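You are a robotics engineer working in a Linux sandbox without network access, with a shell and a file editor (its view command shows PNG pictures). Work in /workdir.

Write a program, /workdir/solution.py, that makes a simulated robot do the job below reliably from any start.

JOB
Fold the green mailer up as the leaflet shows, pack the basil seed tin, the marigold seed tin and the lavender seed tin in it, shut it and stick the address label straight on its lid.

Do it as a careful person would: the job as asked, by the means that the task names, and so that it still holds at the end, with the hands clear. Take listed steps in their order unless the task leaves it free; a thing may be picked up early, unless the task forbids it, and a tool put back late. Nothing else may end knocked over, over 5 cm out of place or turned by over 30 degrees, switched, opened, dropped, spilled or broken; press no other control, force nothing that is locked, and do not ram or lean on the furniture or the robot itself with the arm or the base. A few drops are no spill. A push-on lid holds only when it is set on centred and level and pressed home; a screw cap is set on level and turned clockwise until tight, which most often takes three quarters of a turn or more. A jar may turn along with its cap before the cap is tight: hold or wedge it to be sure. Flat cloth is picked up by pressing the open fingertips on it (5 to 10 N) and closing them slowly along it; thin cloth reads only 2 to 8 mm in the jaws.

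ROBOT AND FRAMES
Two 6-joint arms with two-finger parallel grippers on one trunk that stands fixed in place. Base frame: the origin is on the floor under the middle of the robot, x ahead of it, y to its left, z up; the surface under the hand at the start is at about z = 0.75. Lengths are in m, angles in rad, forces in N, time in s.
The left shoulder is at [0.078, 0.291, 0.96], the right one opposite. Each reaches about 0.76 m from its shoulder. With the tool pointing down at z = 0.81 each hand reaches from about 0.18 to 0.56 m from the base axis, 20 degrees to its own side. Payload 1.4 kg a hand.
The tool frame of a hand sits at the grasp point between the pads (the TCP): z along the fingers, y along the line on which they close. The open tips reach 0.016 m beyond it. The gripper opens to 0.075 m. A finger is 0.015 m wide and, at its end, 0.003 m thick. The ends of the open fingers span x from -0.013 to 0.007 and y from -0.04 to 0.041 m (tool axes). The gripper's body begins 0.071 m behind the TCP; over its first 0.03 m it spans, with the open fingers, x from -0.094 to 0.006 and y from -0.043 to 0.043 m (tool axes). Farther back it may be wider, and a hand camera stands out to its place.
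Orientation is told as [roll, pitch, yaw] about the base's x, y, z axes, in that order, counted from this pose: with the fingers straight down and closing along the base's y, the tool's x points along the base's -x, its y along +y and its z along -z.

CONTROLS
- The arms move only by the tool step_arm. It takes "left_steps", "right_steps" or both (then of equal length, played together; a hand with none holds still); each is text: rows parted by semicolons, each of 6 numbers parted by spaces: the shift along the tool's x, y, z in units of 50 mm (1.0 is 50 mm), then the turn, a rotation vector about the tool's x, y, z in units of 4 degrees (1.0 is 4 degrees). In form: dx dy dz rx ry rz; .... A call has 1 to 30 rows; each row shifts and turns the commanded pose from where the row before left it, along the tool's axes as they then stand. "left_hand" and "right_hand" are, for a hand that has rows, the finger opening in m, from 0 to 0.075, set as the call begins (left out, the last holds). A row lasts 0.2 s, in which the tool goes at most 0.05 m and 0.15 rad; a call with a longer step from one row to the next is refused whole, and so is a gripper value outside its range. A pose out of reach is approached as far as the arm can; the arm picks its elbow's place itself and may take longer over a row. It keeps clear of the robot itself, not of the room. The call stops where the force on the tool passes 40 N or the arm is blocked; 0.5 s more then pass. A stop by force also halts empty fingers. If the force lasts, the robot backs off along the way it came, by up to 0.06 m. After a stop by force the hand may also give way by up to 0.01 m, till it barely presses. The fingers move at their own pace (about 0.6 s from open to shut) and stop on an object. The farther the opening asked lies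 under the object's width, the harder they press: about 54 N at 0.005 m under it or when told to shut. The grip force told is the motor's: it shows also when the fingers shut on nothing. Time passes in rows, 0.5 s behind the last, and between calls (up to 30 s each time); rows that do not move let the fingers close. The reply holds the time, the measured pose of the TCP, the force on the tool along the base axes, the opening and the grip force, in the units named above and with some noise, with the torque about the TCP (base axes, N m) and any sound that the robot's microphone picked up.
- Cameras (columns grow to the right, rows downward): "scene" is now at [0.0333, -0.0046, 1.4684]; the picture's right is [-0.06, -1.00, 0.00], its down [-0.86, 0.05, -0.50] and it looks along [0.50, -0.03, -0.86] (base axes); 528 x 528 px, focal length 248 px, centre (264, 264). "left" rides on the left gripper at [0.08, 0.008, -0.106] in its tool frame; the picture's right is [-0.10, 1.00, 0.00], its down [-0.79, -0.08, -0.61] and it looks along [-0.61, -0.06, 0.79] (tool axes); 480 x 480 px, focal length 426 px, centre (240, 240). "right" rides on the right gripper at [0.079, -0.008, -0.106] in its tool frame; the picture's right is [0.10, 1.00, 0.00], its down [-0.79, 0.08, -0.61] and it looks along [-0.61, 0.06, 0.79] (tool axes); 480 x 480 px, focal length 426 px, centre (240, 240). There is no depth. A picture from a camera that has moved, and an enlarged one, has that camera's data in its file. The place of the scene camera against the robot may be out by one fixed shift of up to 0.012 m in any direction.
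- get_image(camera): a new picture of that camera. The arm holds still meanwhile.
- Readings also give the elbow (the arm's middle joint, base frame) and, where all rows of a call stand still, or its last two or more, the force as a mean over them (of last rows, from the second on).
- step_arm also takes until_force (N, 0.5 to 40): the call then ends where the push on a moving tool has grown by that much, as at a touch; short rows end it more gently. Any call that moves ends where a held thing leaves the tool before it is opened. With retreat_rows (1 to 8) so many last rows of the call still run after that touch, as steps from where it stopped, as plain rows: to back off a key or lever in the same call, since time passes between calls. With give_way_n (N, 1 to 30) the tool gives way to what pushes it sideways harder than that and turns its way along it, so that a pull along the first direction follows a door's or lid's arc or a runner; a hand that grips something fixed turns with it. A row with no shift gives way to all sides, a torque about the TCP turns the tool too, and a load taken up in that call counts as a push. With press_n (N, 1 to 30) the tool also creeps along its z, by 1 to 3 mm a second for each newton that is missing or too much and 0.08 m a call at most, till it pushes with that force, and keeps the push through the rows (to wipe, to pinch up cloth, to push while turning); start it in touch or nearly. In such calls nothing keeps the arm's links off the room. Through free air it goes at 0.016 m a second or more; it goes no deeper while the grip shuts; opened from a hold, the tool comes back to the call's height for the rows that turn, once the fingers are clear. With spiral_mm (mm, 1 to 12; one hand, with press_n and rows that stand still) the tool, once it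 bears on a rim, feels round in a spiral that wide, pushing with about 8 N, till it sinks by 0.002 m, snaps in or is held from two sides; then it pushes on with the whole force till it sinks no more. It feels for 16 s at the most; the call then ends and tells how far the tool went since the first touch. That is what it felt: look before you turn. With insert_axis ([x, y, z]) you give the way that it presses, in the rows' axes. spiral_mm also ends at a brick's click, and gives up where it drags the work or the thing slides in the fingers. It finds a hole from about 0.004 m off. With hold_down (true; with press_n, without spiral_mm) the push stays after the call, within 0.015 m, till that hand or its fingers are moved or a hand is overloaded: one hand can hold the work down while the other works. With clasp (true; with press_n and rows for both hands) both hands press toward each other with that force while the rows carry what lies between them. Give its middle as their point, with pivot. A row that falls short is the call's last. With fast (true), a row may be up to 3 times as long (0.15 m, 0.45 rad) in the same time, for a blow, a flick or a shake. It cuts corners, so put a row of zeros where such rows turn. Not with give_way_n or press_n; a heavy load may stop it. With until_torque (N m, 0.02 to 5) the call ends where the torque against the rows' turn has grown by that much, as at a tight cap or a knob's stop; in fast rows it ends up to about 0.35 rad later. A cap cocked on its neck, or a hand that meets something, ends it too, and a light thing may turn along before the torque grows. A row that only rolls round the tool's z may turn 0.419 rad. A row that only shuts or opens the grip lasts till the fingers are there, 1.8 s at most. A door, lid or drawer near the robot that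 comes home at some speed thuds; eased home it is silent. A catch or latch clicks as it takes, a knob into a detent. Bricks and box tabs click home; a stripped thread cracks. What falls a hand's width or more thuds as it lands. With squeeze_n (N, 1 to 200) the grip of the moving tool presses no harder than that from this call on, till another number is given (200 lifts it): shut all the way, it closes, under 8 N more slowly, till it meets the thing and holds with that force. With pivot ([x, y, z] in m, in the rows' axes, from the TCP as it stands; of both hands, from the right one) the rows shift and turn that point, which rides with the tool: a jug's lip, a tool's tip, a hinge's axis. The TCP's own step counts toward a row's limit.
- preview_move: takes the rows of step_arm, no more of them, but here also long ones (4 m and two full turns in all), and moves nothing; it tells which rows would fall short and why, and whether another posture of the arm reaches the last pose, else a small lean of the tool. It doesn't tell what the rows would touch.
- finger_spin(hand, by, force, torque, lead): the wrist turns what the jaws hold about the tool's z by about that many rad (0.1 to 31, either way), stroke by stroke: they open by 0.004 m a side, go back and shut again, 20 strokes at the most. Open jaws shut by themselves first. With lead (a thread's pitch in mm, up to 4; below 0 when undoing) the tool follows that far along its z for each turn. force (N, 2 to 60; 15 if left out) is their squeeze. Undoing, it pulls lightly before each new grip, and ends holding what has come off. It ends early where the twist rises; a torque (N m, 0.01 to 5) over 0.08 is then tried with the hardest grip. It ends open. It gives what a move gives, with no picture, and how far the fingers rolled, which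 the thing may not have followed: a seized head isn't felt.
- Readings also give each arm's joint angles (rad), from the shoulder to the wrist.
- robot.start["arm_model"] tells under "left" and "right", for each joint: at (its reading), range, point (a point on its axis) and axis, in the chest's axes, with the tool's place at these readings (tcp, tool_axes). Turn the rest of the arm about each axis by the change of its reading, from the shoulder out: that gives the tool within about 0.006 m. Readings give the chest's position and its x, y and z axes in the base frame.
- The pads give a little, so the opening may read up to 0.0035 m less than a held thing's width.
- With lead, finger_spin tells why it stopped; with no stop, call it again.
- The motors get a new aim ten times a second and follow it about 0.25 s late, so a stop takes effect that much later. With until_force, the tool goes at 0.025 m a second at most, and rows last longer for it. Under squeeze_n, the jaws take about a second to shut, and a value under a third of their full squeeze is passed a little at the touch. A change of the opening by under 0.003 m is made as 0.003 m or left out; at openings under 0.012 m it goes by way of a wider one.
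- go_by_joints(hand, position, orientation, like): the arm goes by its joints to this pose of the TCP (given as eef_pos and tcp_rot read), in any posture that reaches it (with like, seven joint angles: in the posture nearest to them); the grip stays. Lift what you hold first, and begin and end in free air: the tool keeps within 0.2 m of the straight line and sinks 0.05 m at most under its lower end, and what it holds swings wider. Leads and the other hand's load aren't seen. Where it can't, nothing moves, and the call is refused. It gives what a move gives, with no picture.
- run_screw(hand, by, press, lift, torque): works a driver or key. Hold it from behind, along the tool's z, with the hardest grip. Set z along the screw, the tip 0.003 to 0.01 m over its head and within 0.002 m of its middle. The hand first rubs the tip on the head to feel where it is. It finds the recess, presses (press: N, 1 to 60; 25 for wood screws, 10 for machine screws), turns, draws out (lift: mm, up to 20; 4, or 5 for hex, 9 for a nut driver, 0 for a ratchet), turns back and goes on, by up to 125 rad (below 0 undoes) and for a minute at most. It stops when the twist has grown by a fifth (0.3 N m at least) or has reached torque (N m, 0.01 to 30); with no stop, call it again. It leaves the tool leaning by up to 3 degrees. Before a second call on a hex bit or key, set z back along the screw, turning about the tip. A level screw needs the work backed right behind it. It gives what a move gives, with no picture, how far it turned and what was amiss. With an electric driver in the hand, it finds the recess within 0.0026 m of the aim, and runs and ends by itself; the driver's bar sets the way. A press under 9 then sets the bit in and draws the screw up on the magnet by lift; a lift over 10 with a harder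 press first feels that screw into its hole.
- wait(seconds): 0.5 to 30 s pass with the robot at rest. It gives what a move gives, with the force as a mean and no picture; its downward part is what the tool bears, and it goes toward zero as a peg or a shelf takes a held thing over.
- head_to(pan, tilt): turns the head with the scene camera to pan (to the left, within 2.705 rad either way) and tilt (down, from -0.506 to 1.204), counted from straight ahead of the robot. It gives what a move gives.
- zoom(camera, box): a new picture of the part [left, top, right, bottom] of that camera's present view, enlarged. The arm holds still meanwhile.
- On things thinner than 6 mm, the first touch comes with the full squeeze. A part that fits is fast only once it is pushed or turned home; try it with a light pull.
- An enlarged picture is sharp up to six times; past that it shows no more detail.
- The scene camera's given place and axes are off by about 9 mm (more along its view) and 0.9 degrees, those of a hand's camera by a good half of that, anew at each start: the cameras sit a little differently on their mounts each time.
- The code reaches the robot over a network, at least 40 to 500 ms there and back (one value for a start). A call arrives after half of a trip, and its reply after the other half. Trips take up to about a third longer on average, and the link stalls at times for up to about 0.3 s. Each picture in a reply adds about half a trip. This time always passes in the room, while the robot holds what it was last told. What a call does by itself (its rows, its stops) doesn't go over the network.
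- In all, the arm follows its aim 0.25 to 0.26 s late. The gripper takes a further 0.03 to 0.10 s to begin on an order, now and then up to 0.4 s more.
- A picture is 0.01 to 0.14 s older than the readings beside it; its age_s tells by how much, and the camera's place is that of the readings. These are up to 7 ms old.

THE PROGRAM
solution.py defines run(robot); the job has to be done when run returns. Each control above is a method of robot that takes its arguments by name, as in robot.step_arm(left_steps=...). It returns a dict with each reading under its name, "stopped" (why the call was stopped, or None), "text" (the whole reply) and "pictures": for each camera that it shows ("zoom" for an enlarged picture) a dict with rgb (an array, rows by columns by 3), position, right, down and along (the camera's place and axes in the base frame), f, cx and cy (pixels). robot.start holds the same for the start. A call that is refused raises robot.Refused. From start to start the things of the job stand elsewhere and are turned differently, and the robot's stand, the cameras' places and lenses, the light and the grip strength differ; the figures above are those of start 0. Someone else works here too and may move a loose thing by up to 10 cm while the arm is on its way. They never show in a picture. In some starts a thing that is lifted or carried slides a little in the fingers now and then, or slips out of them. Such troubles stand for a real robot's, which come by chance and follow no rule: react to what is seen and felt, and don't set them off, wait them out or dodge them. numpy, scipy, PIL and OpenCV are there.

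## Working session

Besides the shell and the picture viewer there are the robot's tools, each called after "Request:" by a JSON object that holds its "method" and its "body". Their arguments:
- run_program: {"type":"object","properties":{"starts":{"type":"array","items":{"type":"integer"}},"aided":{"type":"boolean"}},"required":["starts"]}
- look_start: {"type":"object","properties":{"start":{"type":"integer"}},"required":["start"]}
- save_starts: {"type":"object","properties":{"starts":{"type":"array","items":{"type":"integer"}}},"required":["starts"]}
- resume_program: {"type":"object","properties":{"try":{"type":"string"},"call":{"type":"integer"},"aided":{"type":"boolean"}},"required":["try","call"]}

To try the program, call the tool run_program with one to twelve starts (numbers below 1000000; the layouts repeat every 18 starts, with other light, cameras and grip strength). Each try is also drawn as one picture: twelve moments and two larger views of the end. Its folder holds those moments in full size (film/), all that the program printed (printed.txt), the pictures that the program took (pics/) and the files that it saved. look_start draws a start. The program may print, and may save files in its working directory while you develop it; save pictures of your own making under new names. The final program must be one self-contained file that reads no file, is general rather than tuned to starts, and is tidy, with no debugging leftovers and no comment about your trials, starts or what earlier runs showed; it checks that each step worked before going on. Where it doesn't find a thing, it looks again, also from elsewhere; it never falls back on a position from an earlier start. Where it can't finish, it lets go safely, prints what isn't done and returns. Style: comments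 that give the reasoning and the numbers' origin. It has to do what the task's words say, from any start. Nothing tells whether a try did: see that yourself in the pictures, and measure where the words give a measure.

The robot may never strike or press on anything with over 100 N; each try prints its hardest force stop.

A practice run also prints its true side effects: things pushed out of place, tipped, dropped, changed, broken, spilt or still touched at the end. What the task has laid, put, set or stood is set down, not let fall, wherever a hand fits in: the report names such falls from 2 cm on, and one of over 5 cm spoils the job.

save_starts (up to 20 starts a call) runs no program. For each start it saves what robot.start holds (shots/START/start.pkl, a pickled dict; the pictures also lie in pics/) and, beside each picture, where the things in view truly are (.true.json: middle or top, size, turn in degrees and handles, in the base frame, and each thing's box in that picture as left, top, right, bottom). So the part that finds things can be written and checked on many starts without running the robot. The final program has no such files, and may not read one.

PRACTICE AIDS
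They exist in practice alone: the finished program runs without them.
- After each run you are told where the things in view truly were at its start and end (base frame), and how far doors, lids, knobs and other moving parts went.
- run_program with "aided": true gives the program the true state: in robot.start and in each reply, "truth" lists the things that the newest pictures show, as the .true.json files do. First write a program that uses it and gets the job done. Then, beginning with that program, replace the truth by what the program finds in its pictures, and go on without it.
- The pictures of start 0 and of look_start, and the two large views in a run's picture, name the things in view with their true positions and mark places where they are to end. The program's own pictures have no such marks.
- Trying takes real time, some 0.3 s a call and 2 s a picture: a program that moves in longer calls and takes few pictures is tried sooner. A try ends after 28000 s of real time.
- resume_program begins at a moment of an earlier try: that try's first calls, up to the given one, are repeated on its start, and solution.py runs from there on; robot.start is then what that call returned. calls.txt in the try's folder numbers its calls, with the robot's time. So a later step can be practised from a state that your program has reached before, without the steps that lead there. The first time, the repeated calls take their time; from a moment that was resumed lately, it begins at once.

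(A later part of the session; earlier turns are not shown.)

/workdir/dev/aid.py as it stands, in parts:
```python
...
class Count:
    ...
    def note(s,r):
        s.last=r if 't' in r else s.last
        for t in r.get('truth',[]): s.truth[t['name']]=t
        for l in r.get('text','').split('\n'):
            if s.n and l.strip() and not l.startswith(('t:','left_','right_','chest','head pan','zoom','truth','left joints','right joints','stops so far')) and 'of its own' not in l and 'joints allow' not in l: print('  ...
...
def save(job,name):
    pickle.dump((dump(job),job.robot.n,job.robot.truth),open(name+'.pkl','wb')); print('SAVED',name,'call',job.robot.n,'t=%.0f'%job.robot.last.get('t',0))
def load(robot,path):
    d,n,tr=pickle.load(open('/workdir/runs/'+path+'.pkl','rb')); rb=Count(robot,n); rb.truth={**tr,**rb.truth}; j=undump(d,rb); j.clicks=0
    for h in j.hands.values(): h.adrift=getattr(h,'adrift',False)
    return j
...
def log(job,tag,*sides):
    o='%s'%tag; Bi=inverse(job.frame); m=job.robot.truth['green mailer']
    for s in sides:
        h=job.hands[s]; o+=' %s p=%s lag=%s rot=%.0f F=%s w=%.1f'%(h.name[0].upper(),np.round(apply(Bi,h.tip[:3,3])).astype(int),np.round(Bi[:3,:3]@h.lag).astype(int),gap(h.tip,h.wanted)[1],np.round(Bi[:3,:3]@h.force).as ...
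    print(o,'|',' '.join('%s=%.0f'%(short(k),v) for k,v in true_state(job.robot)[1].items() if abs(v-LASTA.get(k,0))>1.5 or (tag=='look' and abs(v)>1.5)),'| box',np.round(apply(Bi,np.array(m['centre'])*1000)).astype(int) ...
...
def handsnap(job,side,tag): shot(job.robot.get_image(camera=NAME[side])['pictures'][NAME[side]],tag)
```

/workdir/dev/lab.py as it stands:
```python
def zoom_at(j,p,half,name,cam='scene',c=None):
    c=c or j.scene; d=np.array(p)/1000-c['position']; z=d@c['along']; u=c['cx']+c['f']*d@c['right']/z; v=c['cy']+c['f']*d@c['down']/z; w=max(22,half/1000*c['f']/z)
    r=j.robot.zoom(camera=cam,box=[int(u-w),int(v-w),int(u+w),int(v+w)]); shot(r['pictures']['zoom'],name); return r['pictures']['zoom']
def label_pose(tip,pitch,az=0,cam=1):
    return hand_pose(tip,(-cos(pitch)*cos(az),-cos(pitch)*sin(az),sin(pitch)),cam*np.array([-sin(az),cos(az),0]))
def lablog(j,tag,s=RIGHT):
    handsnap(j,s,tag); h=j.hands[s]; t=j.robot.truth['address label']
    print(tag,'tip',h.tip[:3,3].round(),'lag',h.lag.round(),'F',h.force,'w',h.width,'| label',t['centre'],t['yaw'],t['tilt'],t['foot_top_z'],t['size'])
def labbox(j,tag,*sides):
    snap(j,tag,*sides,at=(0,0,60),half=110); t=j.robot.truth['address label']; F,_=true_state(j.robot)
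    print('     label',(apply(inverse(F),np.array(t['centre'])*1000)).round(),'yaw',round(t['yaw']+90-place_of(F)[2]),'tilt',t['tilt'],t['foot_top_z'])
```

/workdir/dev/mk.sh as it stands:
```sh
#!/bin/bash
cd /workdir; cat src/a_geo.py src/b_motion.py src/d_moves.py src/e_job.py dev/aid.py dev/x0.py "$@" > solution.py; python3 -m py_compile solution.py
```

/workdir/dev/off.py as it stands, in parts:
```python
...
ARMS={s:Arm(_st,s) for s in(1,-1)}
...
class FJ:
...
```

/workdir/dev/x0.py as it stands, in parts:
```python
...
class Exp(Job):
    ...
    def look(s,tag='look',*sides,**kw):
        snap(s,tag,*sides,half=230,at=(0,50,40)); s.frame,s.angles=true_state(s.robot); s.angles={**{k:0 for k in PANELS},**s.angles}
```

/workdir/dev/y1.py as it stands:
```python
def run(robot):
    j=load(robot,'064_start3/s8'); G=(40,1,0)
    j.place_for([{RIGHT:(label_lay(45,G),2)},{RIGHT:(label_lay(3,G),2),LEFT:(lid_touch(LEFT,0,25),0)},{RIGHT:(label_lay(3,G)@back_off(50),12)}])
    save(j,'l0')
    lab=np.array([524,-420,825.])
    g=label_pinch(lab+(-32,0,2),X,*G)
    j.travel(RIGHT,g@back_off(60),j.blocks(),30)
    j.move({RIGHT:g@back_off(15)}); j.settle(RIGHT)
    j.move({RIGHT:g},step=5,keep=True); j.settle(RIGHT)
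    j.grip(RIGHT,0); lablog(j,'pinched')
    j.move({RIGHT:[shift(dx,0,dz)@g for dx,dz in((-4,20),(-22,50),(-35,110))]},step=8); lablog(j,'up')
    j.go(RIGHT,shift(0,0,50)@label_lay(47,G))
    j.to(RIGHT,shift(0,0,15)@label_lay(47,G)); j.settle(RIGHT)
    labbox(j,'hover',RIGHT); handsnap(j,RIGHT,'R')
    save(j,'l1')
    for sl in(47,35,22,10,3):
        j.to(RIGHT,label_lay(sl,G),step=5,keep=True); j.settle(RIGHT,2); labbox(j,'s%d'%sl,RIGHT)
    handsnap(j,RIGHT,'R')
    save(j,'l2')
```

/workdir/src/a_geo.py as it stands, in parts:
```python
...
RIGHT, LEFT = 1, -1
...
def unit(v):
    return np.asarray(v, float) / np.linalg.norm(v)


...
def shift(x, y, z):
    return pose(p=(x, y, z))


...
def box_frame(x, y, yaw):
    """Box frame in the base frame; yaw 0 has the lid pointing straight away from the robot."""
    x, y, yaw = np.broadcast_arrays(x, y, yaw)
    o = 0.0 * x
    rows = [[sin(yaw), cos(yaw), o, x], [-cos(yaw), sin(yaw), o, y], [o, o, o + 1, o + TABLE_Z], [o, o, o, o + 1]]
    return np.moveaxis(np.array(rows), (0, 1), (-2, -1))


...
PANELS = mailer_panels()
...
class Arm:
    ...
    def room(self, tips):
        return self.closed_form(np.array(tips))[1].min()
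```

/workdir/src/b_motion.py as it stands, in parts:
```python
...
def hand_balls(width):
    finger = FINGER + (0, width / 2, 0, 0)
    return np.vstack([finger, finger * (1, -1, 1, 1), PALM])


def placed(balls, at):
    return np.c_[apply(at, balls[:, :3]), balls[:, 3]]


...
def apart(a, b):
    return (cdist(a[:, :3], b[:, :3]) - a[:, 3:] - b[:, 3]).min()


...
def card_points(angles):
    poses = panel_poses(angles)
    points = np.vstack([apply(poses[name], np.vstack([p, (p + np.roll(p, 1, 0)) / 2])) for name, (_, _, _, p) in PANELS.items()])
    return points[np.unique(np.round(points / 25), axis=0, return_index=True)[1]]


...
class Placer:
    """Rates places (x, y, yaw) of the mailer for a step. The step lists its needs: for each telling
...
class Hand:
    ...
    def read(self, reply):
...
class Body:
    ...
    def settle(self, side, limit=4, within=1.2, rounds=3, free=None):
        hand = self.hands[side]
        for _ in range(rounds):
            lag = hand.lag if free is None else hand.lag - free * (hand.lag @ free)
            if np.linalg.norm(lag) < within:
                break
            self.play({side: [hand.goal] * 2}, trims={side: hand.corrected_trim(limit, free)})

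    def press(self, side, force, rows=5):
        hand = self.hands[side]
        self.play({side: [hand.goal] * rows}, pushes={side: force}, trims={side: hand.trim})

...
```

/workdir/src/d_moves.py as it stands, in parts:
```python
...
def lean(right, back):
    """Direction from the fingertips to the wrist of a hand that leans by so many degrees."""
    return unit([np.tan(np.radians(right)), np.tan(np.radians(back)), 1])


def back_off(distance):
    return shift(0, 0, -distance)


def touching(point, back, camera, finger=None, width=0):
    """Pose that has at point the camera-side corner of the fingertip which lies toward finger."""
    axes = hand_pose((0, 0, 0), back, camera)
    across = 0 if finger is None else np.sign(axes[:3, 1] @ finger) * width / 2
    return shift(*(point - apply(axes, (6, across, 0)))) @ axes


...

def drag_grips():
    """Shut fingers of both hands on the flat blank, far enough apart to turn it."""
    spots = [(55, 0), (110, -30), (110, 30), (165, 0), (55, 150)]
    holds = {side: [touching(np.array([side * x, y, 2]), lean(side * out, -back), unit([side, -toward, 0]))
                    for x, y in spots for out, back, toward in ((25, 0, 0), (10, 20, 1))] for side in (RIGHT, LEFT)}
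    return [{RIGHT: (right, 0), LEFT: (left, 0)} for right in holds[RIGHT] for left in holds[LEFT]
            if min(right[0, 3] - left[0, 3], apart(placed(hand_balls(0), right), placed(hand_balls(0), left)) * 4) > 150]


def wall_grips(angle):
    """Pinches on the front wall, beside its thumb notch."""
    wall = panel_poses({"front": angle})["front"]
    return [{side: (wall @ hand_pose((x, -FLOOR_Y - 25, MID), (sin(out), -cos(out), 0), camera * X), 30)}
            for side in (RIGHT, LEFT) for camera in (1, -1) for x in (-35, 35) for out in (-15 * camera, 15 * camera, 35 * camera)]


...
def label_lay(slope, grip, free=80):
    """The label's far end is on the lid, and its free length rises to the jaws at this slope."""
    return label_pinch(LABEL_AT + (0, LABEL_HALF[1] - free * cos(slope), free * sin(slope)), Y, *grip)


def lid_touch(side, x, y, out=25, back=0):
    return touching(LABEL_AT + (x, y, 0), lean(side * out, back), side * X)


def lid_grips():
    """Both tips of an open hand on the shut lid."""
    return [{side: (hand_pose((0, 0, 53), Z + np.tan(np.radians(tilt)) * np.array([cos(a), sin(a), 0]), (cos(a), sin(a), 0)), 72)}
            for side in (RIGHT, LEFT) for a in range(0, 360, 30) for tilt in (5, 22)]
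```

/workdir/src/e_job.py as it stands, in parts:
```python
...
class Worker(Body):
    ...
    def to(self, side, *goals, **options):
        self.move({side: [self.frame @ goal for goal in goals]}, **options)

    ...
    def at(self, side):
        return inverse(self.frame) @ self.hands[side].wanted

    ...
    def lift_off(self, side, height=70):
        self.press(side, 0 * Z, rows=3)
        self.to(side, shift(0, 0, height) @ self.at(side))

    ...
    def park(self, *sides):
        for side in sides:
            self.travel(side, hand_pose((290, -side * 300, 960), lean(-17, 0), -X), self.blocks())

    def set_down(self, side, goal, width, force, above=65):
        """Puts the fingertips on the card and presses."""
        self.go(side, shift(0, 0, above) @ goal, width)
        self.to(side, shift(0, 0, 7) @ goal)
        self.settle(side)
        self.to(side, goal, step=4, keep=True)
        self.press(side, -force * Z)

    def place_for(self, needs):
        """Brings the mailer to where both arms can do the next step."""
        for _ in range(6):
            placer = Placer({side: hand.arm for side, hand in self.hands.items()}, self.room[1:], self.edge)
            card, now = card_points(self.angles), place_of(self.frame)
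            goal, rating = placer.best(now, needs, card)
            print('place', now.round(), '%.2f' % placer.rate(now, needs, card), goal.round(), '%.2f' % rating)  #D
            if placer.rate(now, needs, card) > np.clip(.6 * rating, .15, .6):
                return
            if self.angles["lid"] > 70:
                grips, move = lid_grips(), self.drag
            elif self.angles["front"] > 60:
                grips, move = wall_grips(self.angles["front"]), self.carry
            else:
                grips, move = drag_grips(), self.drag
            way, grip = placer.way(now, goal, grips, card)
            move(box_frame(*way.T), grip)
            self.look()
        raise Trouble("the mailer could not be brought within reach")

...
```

View /workdir/runs/068_start3/film.png

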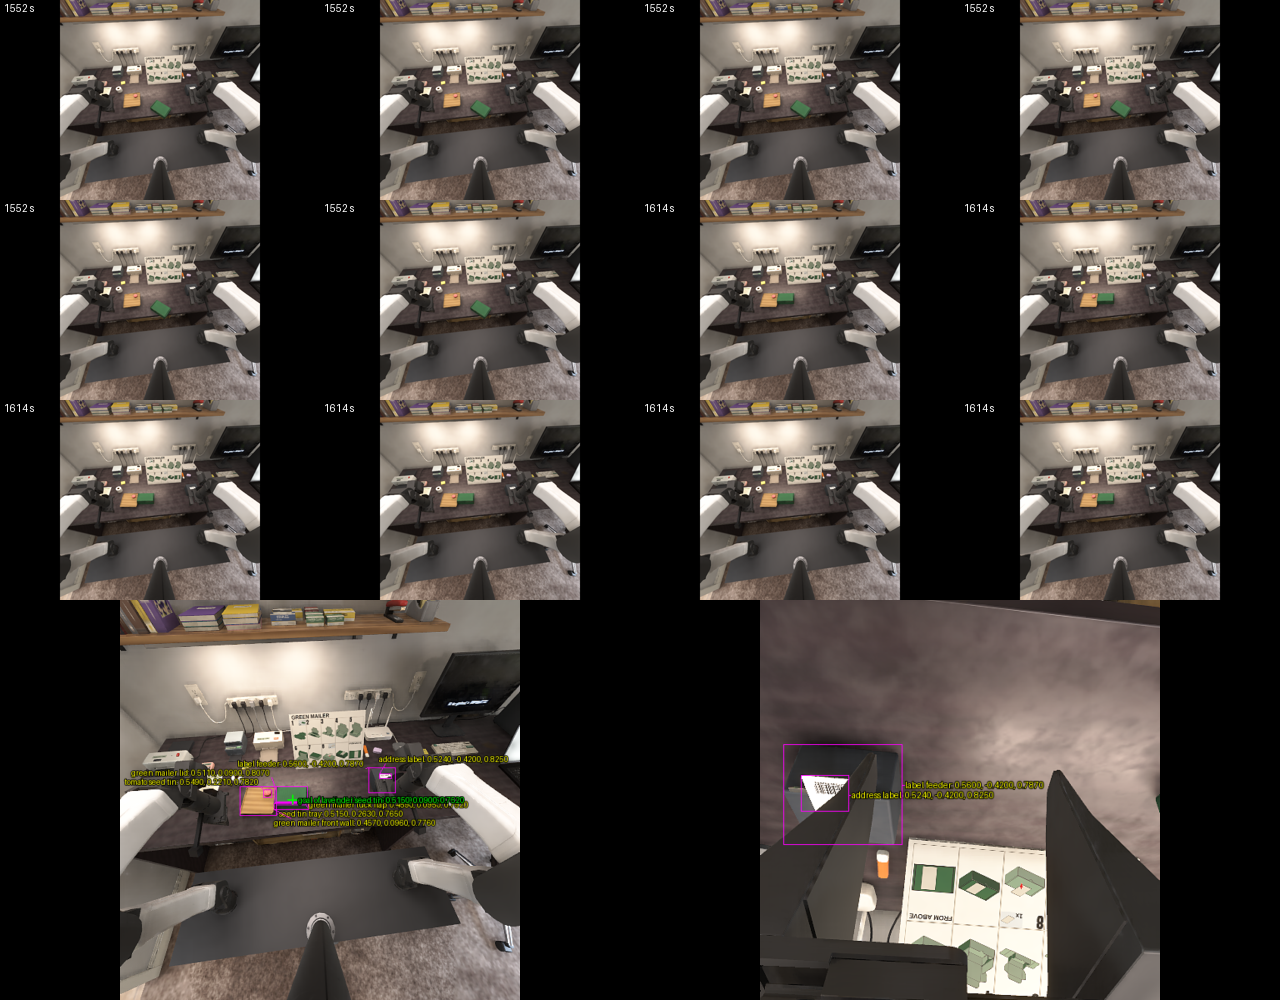

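```bash
cd /workdir && tail -40 runs/068_start3/calls.txt | cut -c1-220
```

```text
858 1552.5 s step_arm
859 1552.6 s zoom
860 1556.6 s step_arm
861 1558.1 s step_arm
862 1559.2 s step_arm
863 1560.2 s step_arm
864 1561.3 s step_arm
865 1562.6 s step_arm
866 1564.2 s step_arm
867 1565.9 s step_arm
868 1567.6 s step_arm
869 1569.2 s step_arm
870 1570.9 s step_arm
871 1572.4 s step_arm
872 1573.4 s step_arm
873 1574.5 s step_arm
874 1575.5 s step_arm
875 1576.8 s step_arm
876 1578.5 s step_arm
877 1583.0 s step_arm
878 1583.2 s zoom
879 1586.9 s step_arm
880 1588.4 s step_arm
881 1589.5 s step_arm
882 1590.5 s step_arm
883 1591.6 s step_arm
884 1592.8 s step_arm
885 1594.5 s step_arm
886 1596.2 s step_arm
887 1597.9 s step_arm
888 1599.7 s step_arm
889 1601.4 s step_arm
890 1602.8 s step_arm
891 1603.9 s step_arm
892 1605.2 s step_arm
893 1606.2 s step_arm
894 1607.5 s step_arm
895 1609.3 s step_arm
896 1614.0 s step_arm
897 1614.2 s zoom
```

```bash
cd /workdir && python3 - <<'E'
s=open('dev/aid.py').read()
s=s.replace("""        for t in r.get('truth',[]): s.truth[t['name']]=t
""","""        new={t['name']:t for t in r.get('truth',[])}; s.truth.update(new)
        if 'green mailer' not in new and new.get('green mailer lid',{}).get('now',0)>80:
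            l=new['green mailer lid']; print('   lid truth',l); m=dict(s.truth['green mailer']); m['centre']=[*l['centre'][:2],.751]; m['yaw']=l.get('yaw',m['yaw']); s.truth['green mailer']=m
""")
open('dev/aid.py','w').write(s)
E
dev/mk.sh dev/lab.py dev/y1.py
```

```text
(no output)
```

Request:
{"method": "resume_program", "body": {"try": "064_start3", "call": 859, "aided": true}}

```text
start 3: the program crashed; ended at 1553 s after 0 calls; force stops 0; side effects: none; picture: runs/069_start3/film.png
truly, at the start (base frame, m): green mailer middle [0.461, -0.066, 0.751], turned -93.0 degrees; basil seed tin middle [0.474, 0.274, 0.782], turned -87.0 degrees; green mailer inside top [0.465, -0.066, 0.752], turned -93.0 degrees; marigold seed tin middle [0.478, 0.198, 0.782], turned -87.0 degrees; lavender seed tin middle [0.55, 0.278, 0.782], turned -87.0 degrees; address label middle [0.524, -0.42, 0.825], turned -90.0 degrees; label feeder middle [0.56, -0.42, 0.787], turned -90.0 degrees; green mailer right inner wall middle [0.453, -0.231, 0.751], turned to 0.0 degrees (shut 90.0, open 0.0); green mailer right front ear middle [0.379, -0.168, 0.751], turned to -0.0 degrees (shut 90.0, open 0.0); green mailer right wall top middle [0.454, -0.204, 0.751], turned to 0.0 degrees (shut 90.0, open 0.0); seed tin tray middle [0.514, 0.238, 0.765], turned -87.0 degrees; green mailer right outer wall middle [0.455, -0.177, 0.751], turned to -0.0 degrees (shut 90.0, open 0.0); tomato seed tin middle [0.554, 0.202, 0.782], turned -87.0 degrees; green mailer right back ear middle [0.532, -0.176, 0.751], turned to 0.0 degrees (shut 90.0, open 0.0)
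truly, at the end (base frame, m): address label middle [0.524, -0.42, 0.825], turned -90.0 degrees; green mailer right wall top middle [0.314, -0.111, 0.801], turned to 88.4 degrees (shut 90.0, open 0.0); green mailer right outer wall middle [0.313, -0.113, 0.776], turned to 89.5 degrees (shut 90.0, open 0.0); green mailer right lid wing middle [0.318, -0.106, 0.78], turned to 88.8 degrees (shut 90.0, open 0.0); green mailer right front ear middle [0.292, -0.091, 0.775], turned to 89.5 degrees (shut 90.0, open 0.0); seed tin tray middle [0.514, 0.238, 0.765], turned -87.0 degrees; green mailer lid middle [0.371, -0.049, 0.799], turned to 91.1 degrees (shut 90.0, open 0.0); green mailer back wall middle [0.41, -0.085, 0.776], turned to 91.1 degrees (shut 90.0, open 0.0); tomato seed tin middle [0.554, 0.202, 0.782], turned -87.0 degrees; green mailer tuck flap middle [0.332, -0.015, 0.775], turned to 88.4 degrees (shut 90.0, open 0.0); green mailer front wall middle [0.331, -0.013, 0.776], turned to 89.4 degrees (shut 90.0, open 0.0); green mailer left wall top middle [0.427, 0.013, 0.801], turned to 95.5 degrees (shut 90.0, open 0.0); label feeder middle [0.56, -0.42, 0.787], turned -90.0 degrees; green mailer left lid wing middle [0.422, 0.01, 0.78], turned to 88.4 degrees (shut 90.0, open 0.0); green mailer left outer wall middle [0.428, 0.015, 0.776], turned to 89.5 degrees (shut 90.0, open 0.0); green mailer left inner wall middle [0.425, 0.011, 0.776], turned to 84.5 degrees (shut 90.0, open 0.0)
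truly, parts that move: green mailer right inner wall turns from 90 (shut) to 0 (open) degrees: 0 at the start, 0 to 0 on the way, 0 at the end; green mailer right front ear turns from 90 (shut) to 0 (open) degrees: -0 at the start, -0 to 89.5 on the way, 89.5 at the end; green mailer right wall top turns from 90 (shut) to 0 (open) degrees: 0 at the start, 0 to 88.4 on the way, 88.4 at the end; green mailer right outer wall turns from 90 (shut) to 0 (open) degrees: -0 at the start, -0 to 89.5 on the way, 89.5 at the end; green mailer right back ear turns from 90 (shut) to 0 (open) degrees: 0 at the start, 0 to 0 on the way, 0 at the end; green mailer right lid wing turns from 90 (shut) to 0 (open) degrees: 88.8 at the start, 88.8 to 88.8 on the way, 88.8 at the end; green mailer lid turns from 90 (shut) to 0 (open) degrees: 91.1 at the start, 91.1 to 91.1 on the way, 91.1 at the end; green mailer back wall turns from 90 (shut) to 0 (open) degrees: 91.1 at the start, 91.1 to 91.1 on the way, 91.1 at the end
   lid truth {'name': 'green mailer lid', 'centre': [0.371, -0.049, 0.799], 'moves': 'turns', 'axis': [-0.67, -0.74, 0.0], 'pivot': [0.41, -0.084, 0.801], 'now': 91.1, 'shut_open': [90.0, 0.0]}
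Traceback (most recent call last):
  File "solution.py", line 1432, in run
    j=load(robot,'064_start3/s8'); G=(40,1,0)
  File "solution.py", line 1371, in load
    d,n,tr=pickle.load(open('/workdir/runs/'+path+'.pkl','rb')); rb=Count(robot,n); rb.truth={**tr,**rb.truth}; j=undump(d,rb); j.clicks=0
                                                                    ~~~~~^^^^^^^^^
  File "solution.py", line 1343, in __init__
    def __init__(s,rb,n): s.rb=rb; s.n=n; s.start=rb.start; s.truth={}; s.last=rb.start; s.note(rb.start)
                                                                                         ~~~~~~^^^^^^^^^^
  File "solution.py", line 1348, in note
    l=new['green mailer lid']; print('   lid truth',l); m=dict(s.truth['green mailer']); m['centre']=[*l['centre'][:2],.751]; m['yaw']=l.get('yaw',m['yaw']); s.truth['green mailer']=m
                                                               ~~~~~~~^^^^^^^^^^^^^^^^
KeyError: 'green mailer'
```

```bash
cd /workdir && python3 - <<'E'
s=open('dev/aid.py').read()
a=s.index("            l=new['green mailer lid']"); b=s.index('\n',a)
s=s[:a]+"            l=new['green mailer lid']; s.truth['green mailer']=dict(name='green mailer',centre=[*l['centre'][:2],.751],yaw=np.degrees(np.arctan2(l['axis'][0],-l['axis'][1]))-90,tilt=0)"+s[b:]
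open('dev/aid.py','w').write(s)
E
dev/mk.sh dev/lab.py dev/y1.py
```

```text
(no output)
```

Request:
{"method": "resume_program", "body": {"try": "064_start3", "call": 859, "aided": true}}

```text
start 3: the program crashed; ended at 1713 s after 103 calls; force stops 0; side effects: none; picture: runs/070_start3/film.png
truly, at the start (base frame, m): green mailer middle [0.461, -0.066, 0.751], turned -93.0 degrees; basil seed tin middle [0.474, 0.274, 0.782], turned -87.0 degrees; green mailer inside top [0.465, -0.066, 0.752], turned -93.0 degrees; marigold seed tin middle [0.478, 0.198, 0.782], turned -87.0 degrees; lavender seed tin middle [0.55, 0.278, 0.782], turned -87.0 degrees; address label middle [0.524, -0.42, 0.825], turned -90.0 degrees; label feeder middle [0.56, -0.42, 0.787], turned -90.0 degrees; green mailer right inner wall middle [0.453, -0.231, 0.751], turned to 0.0 degrees (shut 90.0, open 0.0); green mailer right front ear middle [0.379, -0.168, 0.751], turned to -0.0 degrees (shut 90.0, open 0.0); green mailer right wall top middle [0.454, -0.204, 0.751], turned to 0.0 degrees (shut 90.0, open 0.0); seed tin tray middle [0.514, 0.238, 0.765], turned -87.0 degrees; green mailer right outer wall middle [0.455, -0.177, 0.751], turned to -0.0 degrees (shut 90.0, open 0.0); tomato seed tin middle [0.554, 0.202, 0.782], turned -87.0 degrees; green mailer right back ear middle [0.532, -0.176, 0.751], turned to 0.0 degrees (shut 90.0, open 0.0)
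truly, at the end (base frame, m): green mailer inside top [0.503, 0.033, 0.752], turned -78.0 degrees; address label middle [0.524, -0.42, 0.825], turned -90.0 degrees; seed tin tray middle [0.514, 0.238, 0.765], turned -87.0 degrees; green mailer left wall top middle [0.481, 0.114, 0.801], turned to 95.3 degrees (shut 90.0, open 0.0); green mailer left outer wall middle [0.481, 0.117, 0.776], turned to 89.5 degrees (shut 90.0, open 0.0); green mailer left lid wing middle [0.481, 0.109, 0.78], turned to 88.3 degrees (shut 90.0, open 0.0); green mailer left inner wall middle [0.482, 0.112, 0.776], turned to 84.5 degrees (shut 90.0, open 0.0); tomato seed tin middle [0.554, 0.202, 0.782], turned -87.0 degrees; label feeder middle [0.56, -0.42, 0.787], turned -90.0 degrees; green mailer front wall middle [0.446, 0.021, 0.776], turned to 89.2 degrees (shut 90.0, open 0.0); green mailer tuck flap middle [0.448, 0.021, 0.775], turned to 88.6 degrees (shut 90.0, open 0.0); green mailer lid middle [0.499, 0.033, 0.799], turned to 91.0 degrees (shut 90.0, open 0.0); green mailer right wall top middle [0.517, -0.049, 0.801], turned to 88.3 degrees (shut 90.0, open 0.0); green mailer right outer wall middle [0.517, -0.052, 0.776], turned to 89.5 degrees (shut 90.0, open 0.0); green mailer right lid wing middle [0.514, -0.044, 0.78], turned to 88.8 degrees (shut 90.0, open 0.0); green mailer right inner wall middle [0.516, -0.047, 0.777], turned to 90.8 degrees (shut 90.0, open 0.0)
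truly, parts that move: green mailer right inner wall turns from 90 (shut) to 0 (open) degrees: 0 at the start, 0 to 90.8 on the way, 90.8 at the end; green mailer right front ear turns from 90 (shut) to 0 (open) degrees: -0 at the start, -0 to 89.5 on the way, 89.5 at the end; green mailer right wall top turns from 90 (shut) to 0 (open) degrees: 0 at the start, 0 to 88.4 on the way, 88.3 at the end; green mailer right outer wall turns from 90 (shut) to 0 (open) degrees: -0 at the start, -0 to 89.5 on the way, 89.5 at the end; green mailer right back ear turns from 90 (shut) to 0 (open) degrees: 0 at the start, 0 to 0 on the way, 0 at the end; green mailer right lid wing turns from 90 (shut) to 0 (open) degrees: 88.8 at the start, 88.5 to 88.8 on the way, 88.8 at the end; green mailer lid turns from 90 (shut) to 0 (open) degrees: 91.1 at the start, 82.1 to 91.5 on the way, 91 at the end; green mailer back wall turns from 90 (shut) to 0 (open) degrees: 91.1 at the start, 90.8 to 91.3 on the way, 91.3 at the end
=90 Lbe=90 front=89 back=91 Rw=89 lid=91 tuck=88 Lw=88 | box [-22  19   1] yaw -22 tilt 0
look | Ri=91 Rfe=90 Rt=88 Ro=90 Rbe=90 Lfe=90 Li=84 Lt=96 Lo=90 Lbe=90 front=89 back=91 Rw=89 lid=89 tuck=90 Lw=88 | box [-22  19   1] yaw -22 tilt 0
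place [463.   5. -22.] -2.16 [461   4  28] 1.50
slid R p=[ 3 -3 52] lag=[-3  3  1] rot=1 F=[ 1 -4 13] w=71.6 | lid=92 tuck=88 | box [19 17  1] yaw -15 tilt 0
look | Ri=91 Rfe=90 Rt=88 Ro=90 Rbe=90 Lfe=90 Li=84 Lt=95 Lo=90 Lbe=90 front=89 back=91 Rw=89 lid=86 tuck=93 Lw=88 | box [ 7 31  1] yaw -14 tilt 0
place [492.  12. -14.] -1.18 [491  14  28] 1.50
slid R p=[ 5 -3 53] lag=[-5  3  0] rot=1 F=[ 0  0 10] w=71.6 | lid=92 tuck=88 | box [ 8 26  1] yaw -16 tilt 0
look | Ri=91 Rfe=90 Rt=88 Ro=90 Rbe=90 Lfe=90 Li=84 Lt=95 Lo=90 Lbe=90 front=89 back=91 Rw=88 lid=82 tuck=96 Lw=88 | box [ 3 33  1] yaw -15 tilt 0
place [521.  27. -15.] -1.17 [495  19  28] 1.50
slid L p=[-3  2 54] lag=[ 2 -2 -1] rot=1 F=[1 1 8] w=72.0 | lid=91 tuck=90 | box [-10   9   1] yaw 3 tilt 0
look | Ri=91 Rfe=90 Rt=88 Ro=90 Rbe=90 Lfe=90 Li=84 Lt=95 Lo=90 Lbe=90 front=89 back=91 Rw=89 lid=91 tuck=89 Lw=88 | box [-10   9   1] yaw 3 tilt 0
place [498.  32.   3.] -0.28 [495  19  28] 1.50
slid R p=[ 3  1 54] lag=[-3 -1 -1] rot=1 F=[1 2 7] w=71.6 |  | box [ 4 20  1] yaw 11 tilt 0
look | Ri=91 Rfe=90 Rt=88 Ro=90 Rbe=90 Lfe=90 Li=84 Lt=95 Lo=90 Lbe=90 front=89 back=91 Rw=89 lid=87 tuck=92 Lw=88 | box [ 1 20  1] yaw 11 tilt 0
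place [513.  28.  11.] 0.22 [495  19  28] 1.50
slid L p=[ 6  5 55] lag=[-6 -5 -2] rot=2 F=[3 2 4] w=72.4 | lid=91 tuck=88 | box [-5 16  1] yaw 10 tilt 0
look | Ri=91 Rfe=90 Rt=88 Ro=90 Rbe=90 Lfe=90 Li=84 Lt=95 Lo=90 Lbe=90 front=89 back=91 Rw=89 lid=91 tuck=89 Lw=88 | box [-10  10   1] yaw 12 tilt 0
Traceback (most recent call last):
  File "solution.py", line 1433, in run
    j.place_for([{RIGHT:(label_lay(45,G),2)},{RIGHT:(label_lay(3,G),2),LEFT:(lid_touch(LEFT,0,25),0)},{RIGHT:(label_lay(3,G)@back_off(50),12)}])
    ~~~~~~~~~~~^^^^^^^^^^^^^^^^^^^^^^^^^^^^^^^^^^^^^^^^^^^^^^^^^^^^^^^^^^^^^^^^^^^^^^^^^^^^^^^^^^^^^^^^^^^^^^^^^^^^^^^^^^^^^^^^^^^^^^^^^^^^^^^^^
  File "solution.py", line 948, in place_for
    raise Trouble("the mailer could not be brought within reach")
<run_path>.Trouble: the mailer could not be brought within reach
```

```bash
cd /workdir && python3 - <<'E'
s=open('src/d_moves.py').read()
a=s.index('def drag_grips'); b=s.index('def wall_grips')
s=s[:a]+'''def drag_grips(shut):
    """Shut fingers of both hands on the flat blank or on the shut lid, far enough apart to turn it."""
    spots = [(58, 0, 51), (55, 25, 51), (55, -25, 51)] if shut else [(55, 0, 2), (110, -30, 2), (110, 30, 2), (165, 0, 2), (55, 150, 2)]
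    holds = {side: [touching(np.array([side * x, y, z]), lean(side * out, -back), unit([side, -toward, 0]))
                    for x, y, z in spots for out, back, toward in ((25, 0, 0), (10, 20, 1), (25, 20, 1))] for side in (RIGHT, LEFT)}
    return [{RIGHT: (right, 0), LEFT: (left, 0)} for right in holds[RIGHT] for left in holds[LEFT]
            if apart(placed(hand_balls(0), right), placed(hand_balls(0), left)) > 25]


'''+s[b:]
a=s.index('def lid_grips'); s=s[:a].rstrip()+'\n'
open('src/d_moves.py','w').write(s)
s=open('src/e_job.py').read()
a=s.index('            if self.angles["lid"] > 70:'); b=s.index('            self.look()',a)
s=s[:a]+'''            shut = self.angles["lid"] > 70
            grips = wall_grips(self.angles["front"]) if self.angles["front"] > 60 and not shut else drag_grips(shut)
            way, grip = placer.way(now, goal, grips, card)
            (self.carry if len(grip) == 1 else self.drag)(box_frame(*way.T), grip)
'''+s[b:]
open('src/e_job.py','w').write(s)
E
cat > /tmp/t.py <<'E'
exec(open('/workdir/dev/off.py').read())
print(len(drag_grips(True)),len(drag_grips(False)))
j=FJ(3); P=Placer(ARMS,j.room[1:],j.edge); ang={k:90 for k in PANELS}
way,g=P.way(np.array([371,-49,-42.]),np.array([455,-23,26.]),drag_grips(True),card_points(ang)); print(way,[g[s][0][:3,2:] for s in g])
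E
python3 /tmp/t.py; dev/mk.sh dev/lab.py dev/y1.py
```

```text
2 199
[[371.   -49.   -42.  ]
 [378.   -46.83 -36.33]
 [385.   -44.67 -30.67]
 [392.   -42.5  -25.  ]
 [399.   -40.33 -19.33]
 [406.   -38.17 -13.67]
 [413.   -36.    -8.  ]
 [420.   -33.83  -2.33]
 [427.   -31.67   3.33]
 [434.   -29.5    9.  ]
 [441.   -27.33  14.67]
 [448.   -25.17  20.33]
 [455.   -23.    26.  ]] [array([[-0.4 , 51.49],
       [ 0.31, 28.82],
       [-0.86, 54.02]]), array([[  0.4 , -51.49],
       [  0.31, -21.18],
       [ -0.86,  54.02]])]
```

Request:
{"method": "resume_program", "body": {"try": "064_start3", "call": 859, "aided": true}}

```text
start 3: the program ran to its end; ended at 1647 s after 69 calls; force stops 0; side effects: sp label is still touched; picture: runs/071_start3/film.png
truly, at the start (base frame, m): green mailer middle [0.461, -0.066, 0.751], turned -93.0 degrees; basil seed tin middle [0.474, 0.274, 0.782], turned -87.0 degrees; green mailer inside top [0.465, -0.066, 0.752], turned -93.0 degrees; marigold seed tin middle [0.478, 0.198, 0.782], turned -87.0 degrees; lavender seed tin middle [0.55, 0.278, 0.782], turned -87.0 degrees; address label middle [0.524, -0.42, 0.825], turned -90.0 degrees; label feeder middle [0.56, -0.42, 0.787], turned -90.0 degrees; green mailer right inner wall middle [0.453, -0.231, 0.751], turned to 0.0 degrees (shut 90.0, open 0.0); green mailer right front ear middle [0.379, -0.168, 0.751], turned to -0.0 degrees (shut 90.0, open 0.0); green mailer right wall top middle [0.454, -0.204, 0.751], turned to 0.0 degrees (shut 90.0, open 0.0); seed tin tray middle [0.514, 0.238, 0.765], turned -87.0 degrees; green mailer right outer wall middle [0.455, -0.177, 0.751], turned to -0.0 degrees (shut 90.0, open 0.0);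 tomato seed tin middle [0.554, 0.202, 0.782], turned -87.0 degrees; green mailer right back ear middle [0.532, -0.176, 0.751], turned to 0.0 degrees (shut 90.0, open 0.0)
truly, at the end (base frame, m): green mailer middle [0.461, -0.027, 0.751], turned -64.0 degrees; address label middle [0.475, -0.047, 0.81], turned -65.0 degrees; green mailer lid middle [0.461, -0.027, 0.799], turned to 91.1 degrees (shut 90.0, open 0.0); green mailer front wall middle [0.413, -0.051, 0.776], turned to 89.3 degrees (shut 90.0, open 0.0); green mailer tuck flap middle [0.414, -0.05, 0.775], turned to 88.4 degrees (shut 90.0, open 0.0); green mailer right wall top middle [0.498, -0.102, 0.801], turned to 88.4 degrees (shut 90.0, open 0.0); green mailer right lid wing middle [0.494, -0.097, 0.78], turned to 88.8 degrees (shut 90.0, open 0.0); green mailer right inner wall middle [0.497, -0.1, 0.777], turned to 90.8 degrees (shut 90.0, open 0.0); green mailer right outer wall middle [0.499, -0.104, 0.776], turned to 89.5 degrees (shut 90.0, open 0.0); green mailer back wall middle [0.508, -0.004, 0.776], turned to 91.2 degrees (shut 90.0, open 0.0); green mailer left lid wing middle [0.425, 0.042, 0.78], turned to 88.4 degrees (shut 90.0, open 0.0); green mailer left wall top middle [0.424, 0.048, 0.801], turned to 95.4 degrees (shut 90.0, open 0.0); green mailer left front ear middle [0.396, 0.034, 0.775], turned to 89.5 degrees (shut 90.0, open 0.0); green mailer left inner wall middle [0.425, 0.046, 0.776], turned to 84.5 degrees (shut 90.0, open 0.0); green mailer left outer wall middle [0.423, 0.05, 0.776], turned to 89.5 degrees (shut 90.0, open 0.0); tomato seed tin middle [0.554, 0.202, 0.782], turned -87.0 degrees
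truly, parts that move: green mailer right inner wall turns from 90 (shut) to 0 (open) degrees: 0 at the start, 0 to 90.8 on the way, 90.8 at the end; green mailer right front ear turns from 90 (shut) to 0 (open) degrees: -0 at the start, -0 to 89.5 on the way, 89.5 at the end; green mailer right wall top turns from 90 (shut) to 0 (open) degrees: 0 at the start, 0 to 88.4 on the way, 88.4 at the end; green mailer right outer wall turns from 90 (shut) to 0 (open) degrees: -0 at the start, -0 to 89.5 on the way, 89.5 at the end; green mailer right back ear turns from 90 (shut) to 0 (open) degrees: 0 at the start, 0 to 0 on the way, 0 at the end; green mailer right lid wing turns from 90 (shut) to 0 (open) degrees: 88.8 at the start, 88.6 to 88.8 on the way, 88.8 at the end; green mailer lid turns from 90 (shut) to 0 (open) degrees: 91.1 at the start, 87.8 to 91.5 on the way, 91.1 at the end; green mailer back wall turns from 90 (shut) to 0 (open) degrees: 91.1 at the start, 90.8 to 91.5 on the way, 91.2 at the end
place [371. -49. -42.] -2.36 [455 -23  26] 1.50
slid R p=[54 35 55] lag=[-3 -7 -1] rot=2 F=[-1  1  3] w=0.0 L p=[-53 -19  54] lag=[ 1 -2  0] rot=1 F=[0 4 7] w=0.0 | Ri=91 Rfe=90 Rt=88 Ro=90 Rbe=90 Lfe=90 Li=84 Lt=95 Lo=90 Lbe=90 front=89 back=92 Rw=89 lid=91 tuck=89 Lw=88 | box [3 9 1] yaw 25 tilt 0
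look | Ri=91 Rfe=90 Rt=88 Ro=90 Rbe=90 Lfe=90 Li=84 Lt=95 Lo=90 Lbe=90 front=89 back=92 Rw=89 lid=91 tuck=89 Lw=88 | box [6 1 1] yaw 26 tilt 0
place [459. -28.  26.] 1.50 [459 -28  26] 1.50
SAVED l0 call 890 t=1601
   SAYS 900 taken
pinched tip [ 493. -422.  832.] lag [-1.  2. -5.] F [-4.3  0.1  3.6] w 0.4 | label [0.528, -0.421, 0.835] -90.0 0 [0.825, 0.846] [0.06, 0.095, 0.0]
   SAYS 902 taken
up tip [ 454. -419.  936.] lag [ 3. -1.  1.] F [ 0.2  0.3 -2. ] w 0.4 | label [0.477, -0.418, 0.911] -91.0 47 [0.876, 0.946] [0.06, 0.095, 0.0]
hover R p=[ 20  -6 124] lag=[0 0 0] rot=0 F=[ 0  0 -1] w=0.4 |  | box [0 0 1] yaw 26 tilt 0
     label [ 24.  19. 100.] yaw -1 tilt 46 [0.817, 0.884]
   SAYS 908 taken
SAVED l1 call 908 t=1628
s47 R p=[ 20  -5 110] lag=[0 0 0] rot=0 F=[0 0 0] w=0.4 |  | box [0 0 1] yaw 26 tilt 0
     label [24. 19. 88.] yaw -1 tilt 46 [0.804, 0.871]
s35 R p=[ 20 -18  94] lag=[0 2 3] rot=1 F=[ 0 -1  0] w=0.4 |  | box [0 0 1] yaw 26 tilt 0
     label [25. 12. 78.] yaw -1 tilt 33 [0.802, 0.855]
s22 R p=[ 20 -27  77] lag=[0 2 4] rot=1 F=[ 1 -1  1] w=0.4 |  | box [0 0 1] yaw 26 tilt 0
     label [25.  8. 71.] yaw -1 tilt 22 [0.802, 0.84]
s10 R p=[ 21 -32  61] lag=[-1  2  4] rot=1 F=[0 0 1] w=0.4 | lid=88 tuck=92 | box [0 0 1] yaw 26 tilt 0
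     label [25.  5. 63.] yaw -1 tilt 1 [0.802, 0.825]
s3 R p=[ 20 -31  56] lag=[ 0  0 -1] rot=0 F=[0 1 2] w=0.4 | lid=91 tuck=88 | box [0 2 1] yaw 26 tilt 0
     label [24.  4. 60.] yaw -1 tilt 4 [0.799, 0.82]
   SAYS 928 taken
SAVED l2 call 928 t=1647
```

View /workdir/runs/071_start3/m0.png

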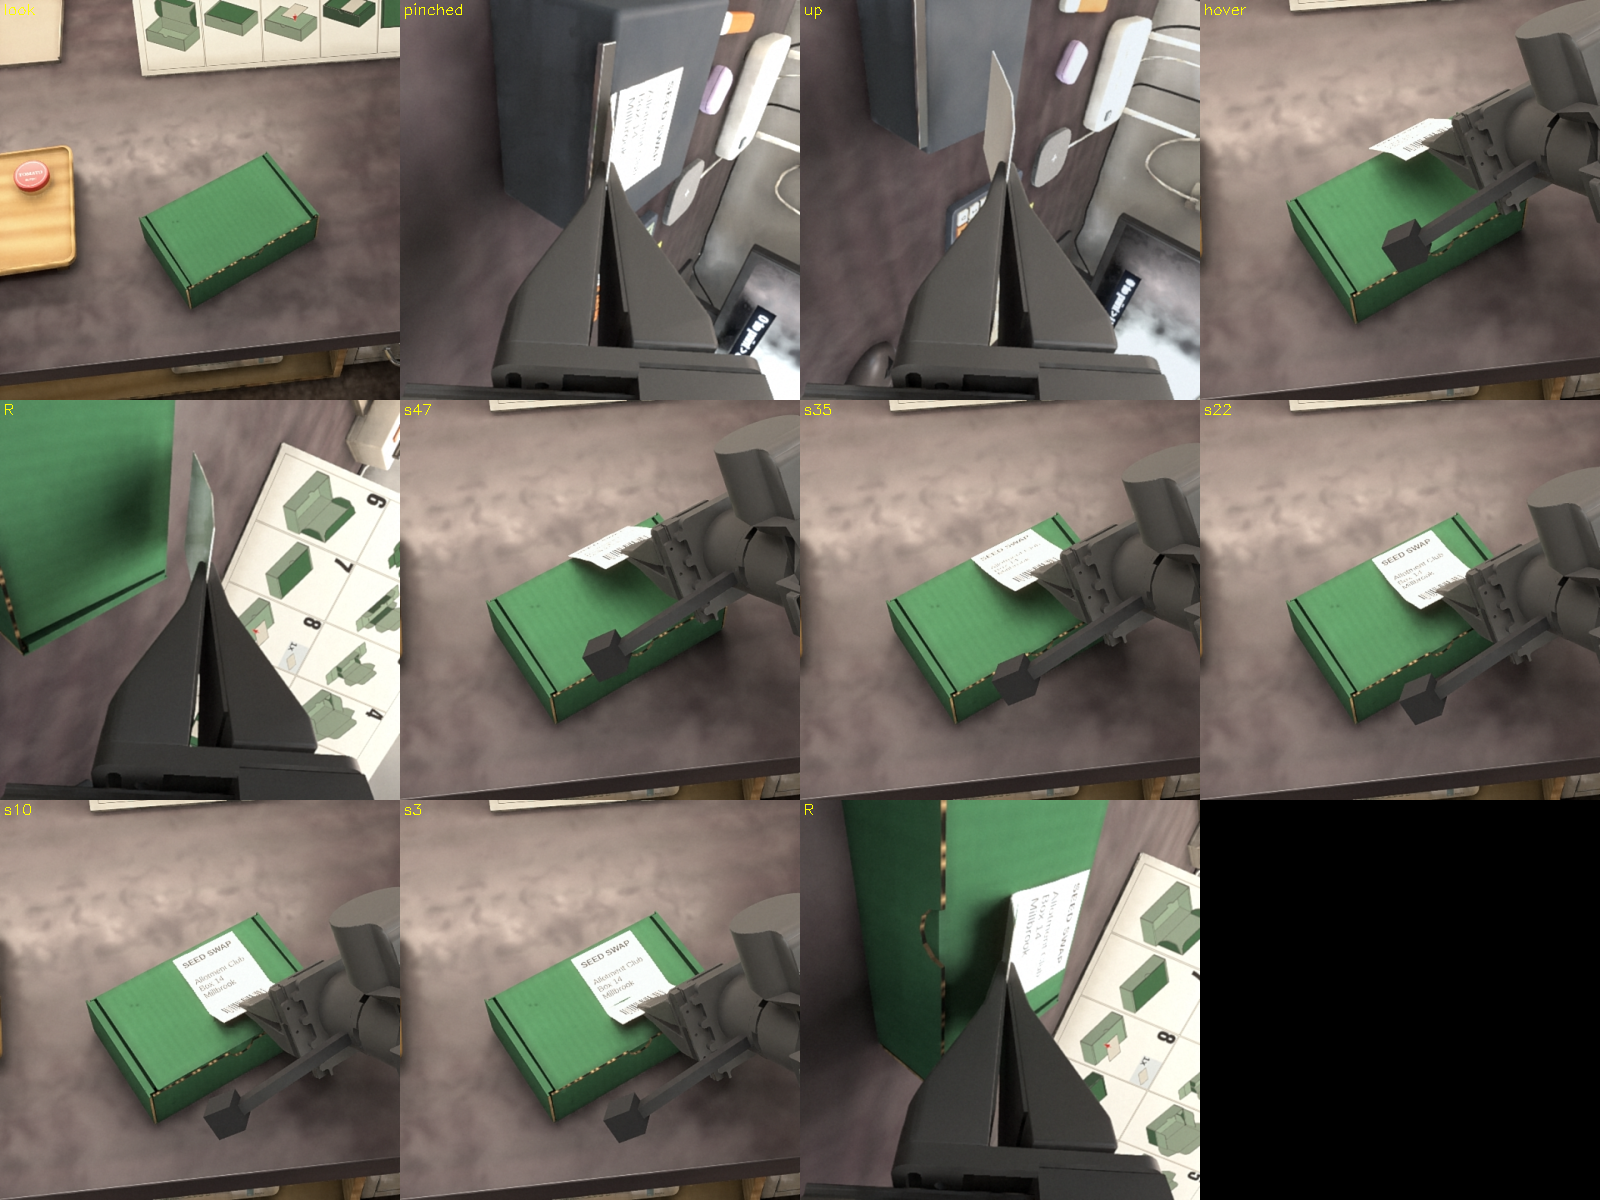

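```bash
cd /workdir && cat > dev/y1.py <<'E'
def run(robot):
    j=load(robot,'071_start3/l1'); G=(40,1,0)
    for sl in(47,35,22,14,9):
        j.to(RIGHT,label_lay(sl,G),step=5,keep=True); j.settle(RIGHT,2)
    labbox(j,'s%d'%sl,RIGHT)
    j.set_down(LEFT,lid_touch(LEFT,0,12),0,10,above=40)
    labbox(j,'held',RIGHT,LEFT)
    j.grip(RIGHT,14); labbox(j,'open',RIGHT,LEFT); handsnap(j,RIGHT,'R')
    a=j.at(RIGHT)
    for d in (8,20,40):
        j.to(RIGHT,shift(0,-d,d*.3)@a,step=4); labbox(j,'b%d'%d,RIGHT,LEFT); 
    handsnap(j,RIGHT,'R')
    j.to(RIGHT,j.at(RIGHT)@back_off(40)); j.park(RIGHT)
    j.lift_off(LEFT,20); labbox(j,'off',LEFT)
    save(j,'l3')
    for y in (36,-12,-38):
        j.to(LEFT,shift(0,0,15)@lid_touch(LEFT,0,y)); j.settle(LEFT); j.to(LEFT,lid_touch(LEFT,0,y),keep=True,step=4); j.press(LEFT,-8*Z); log(j,'press',LEFT); j.lift_off(LEFT,20)
        labbox(j,'p%d'%y,LEFT)
    j.park(LEFT); labbox(j,'end')
    save(j,'l4')
E
dev/mk.sh dev/lab.py dev/y1.py
```

```text
(no output)
```

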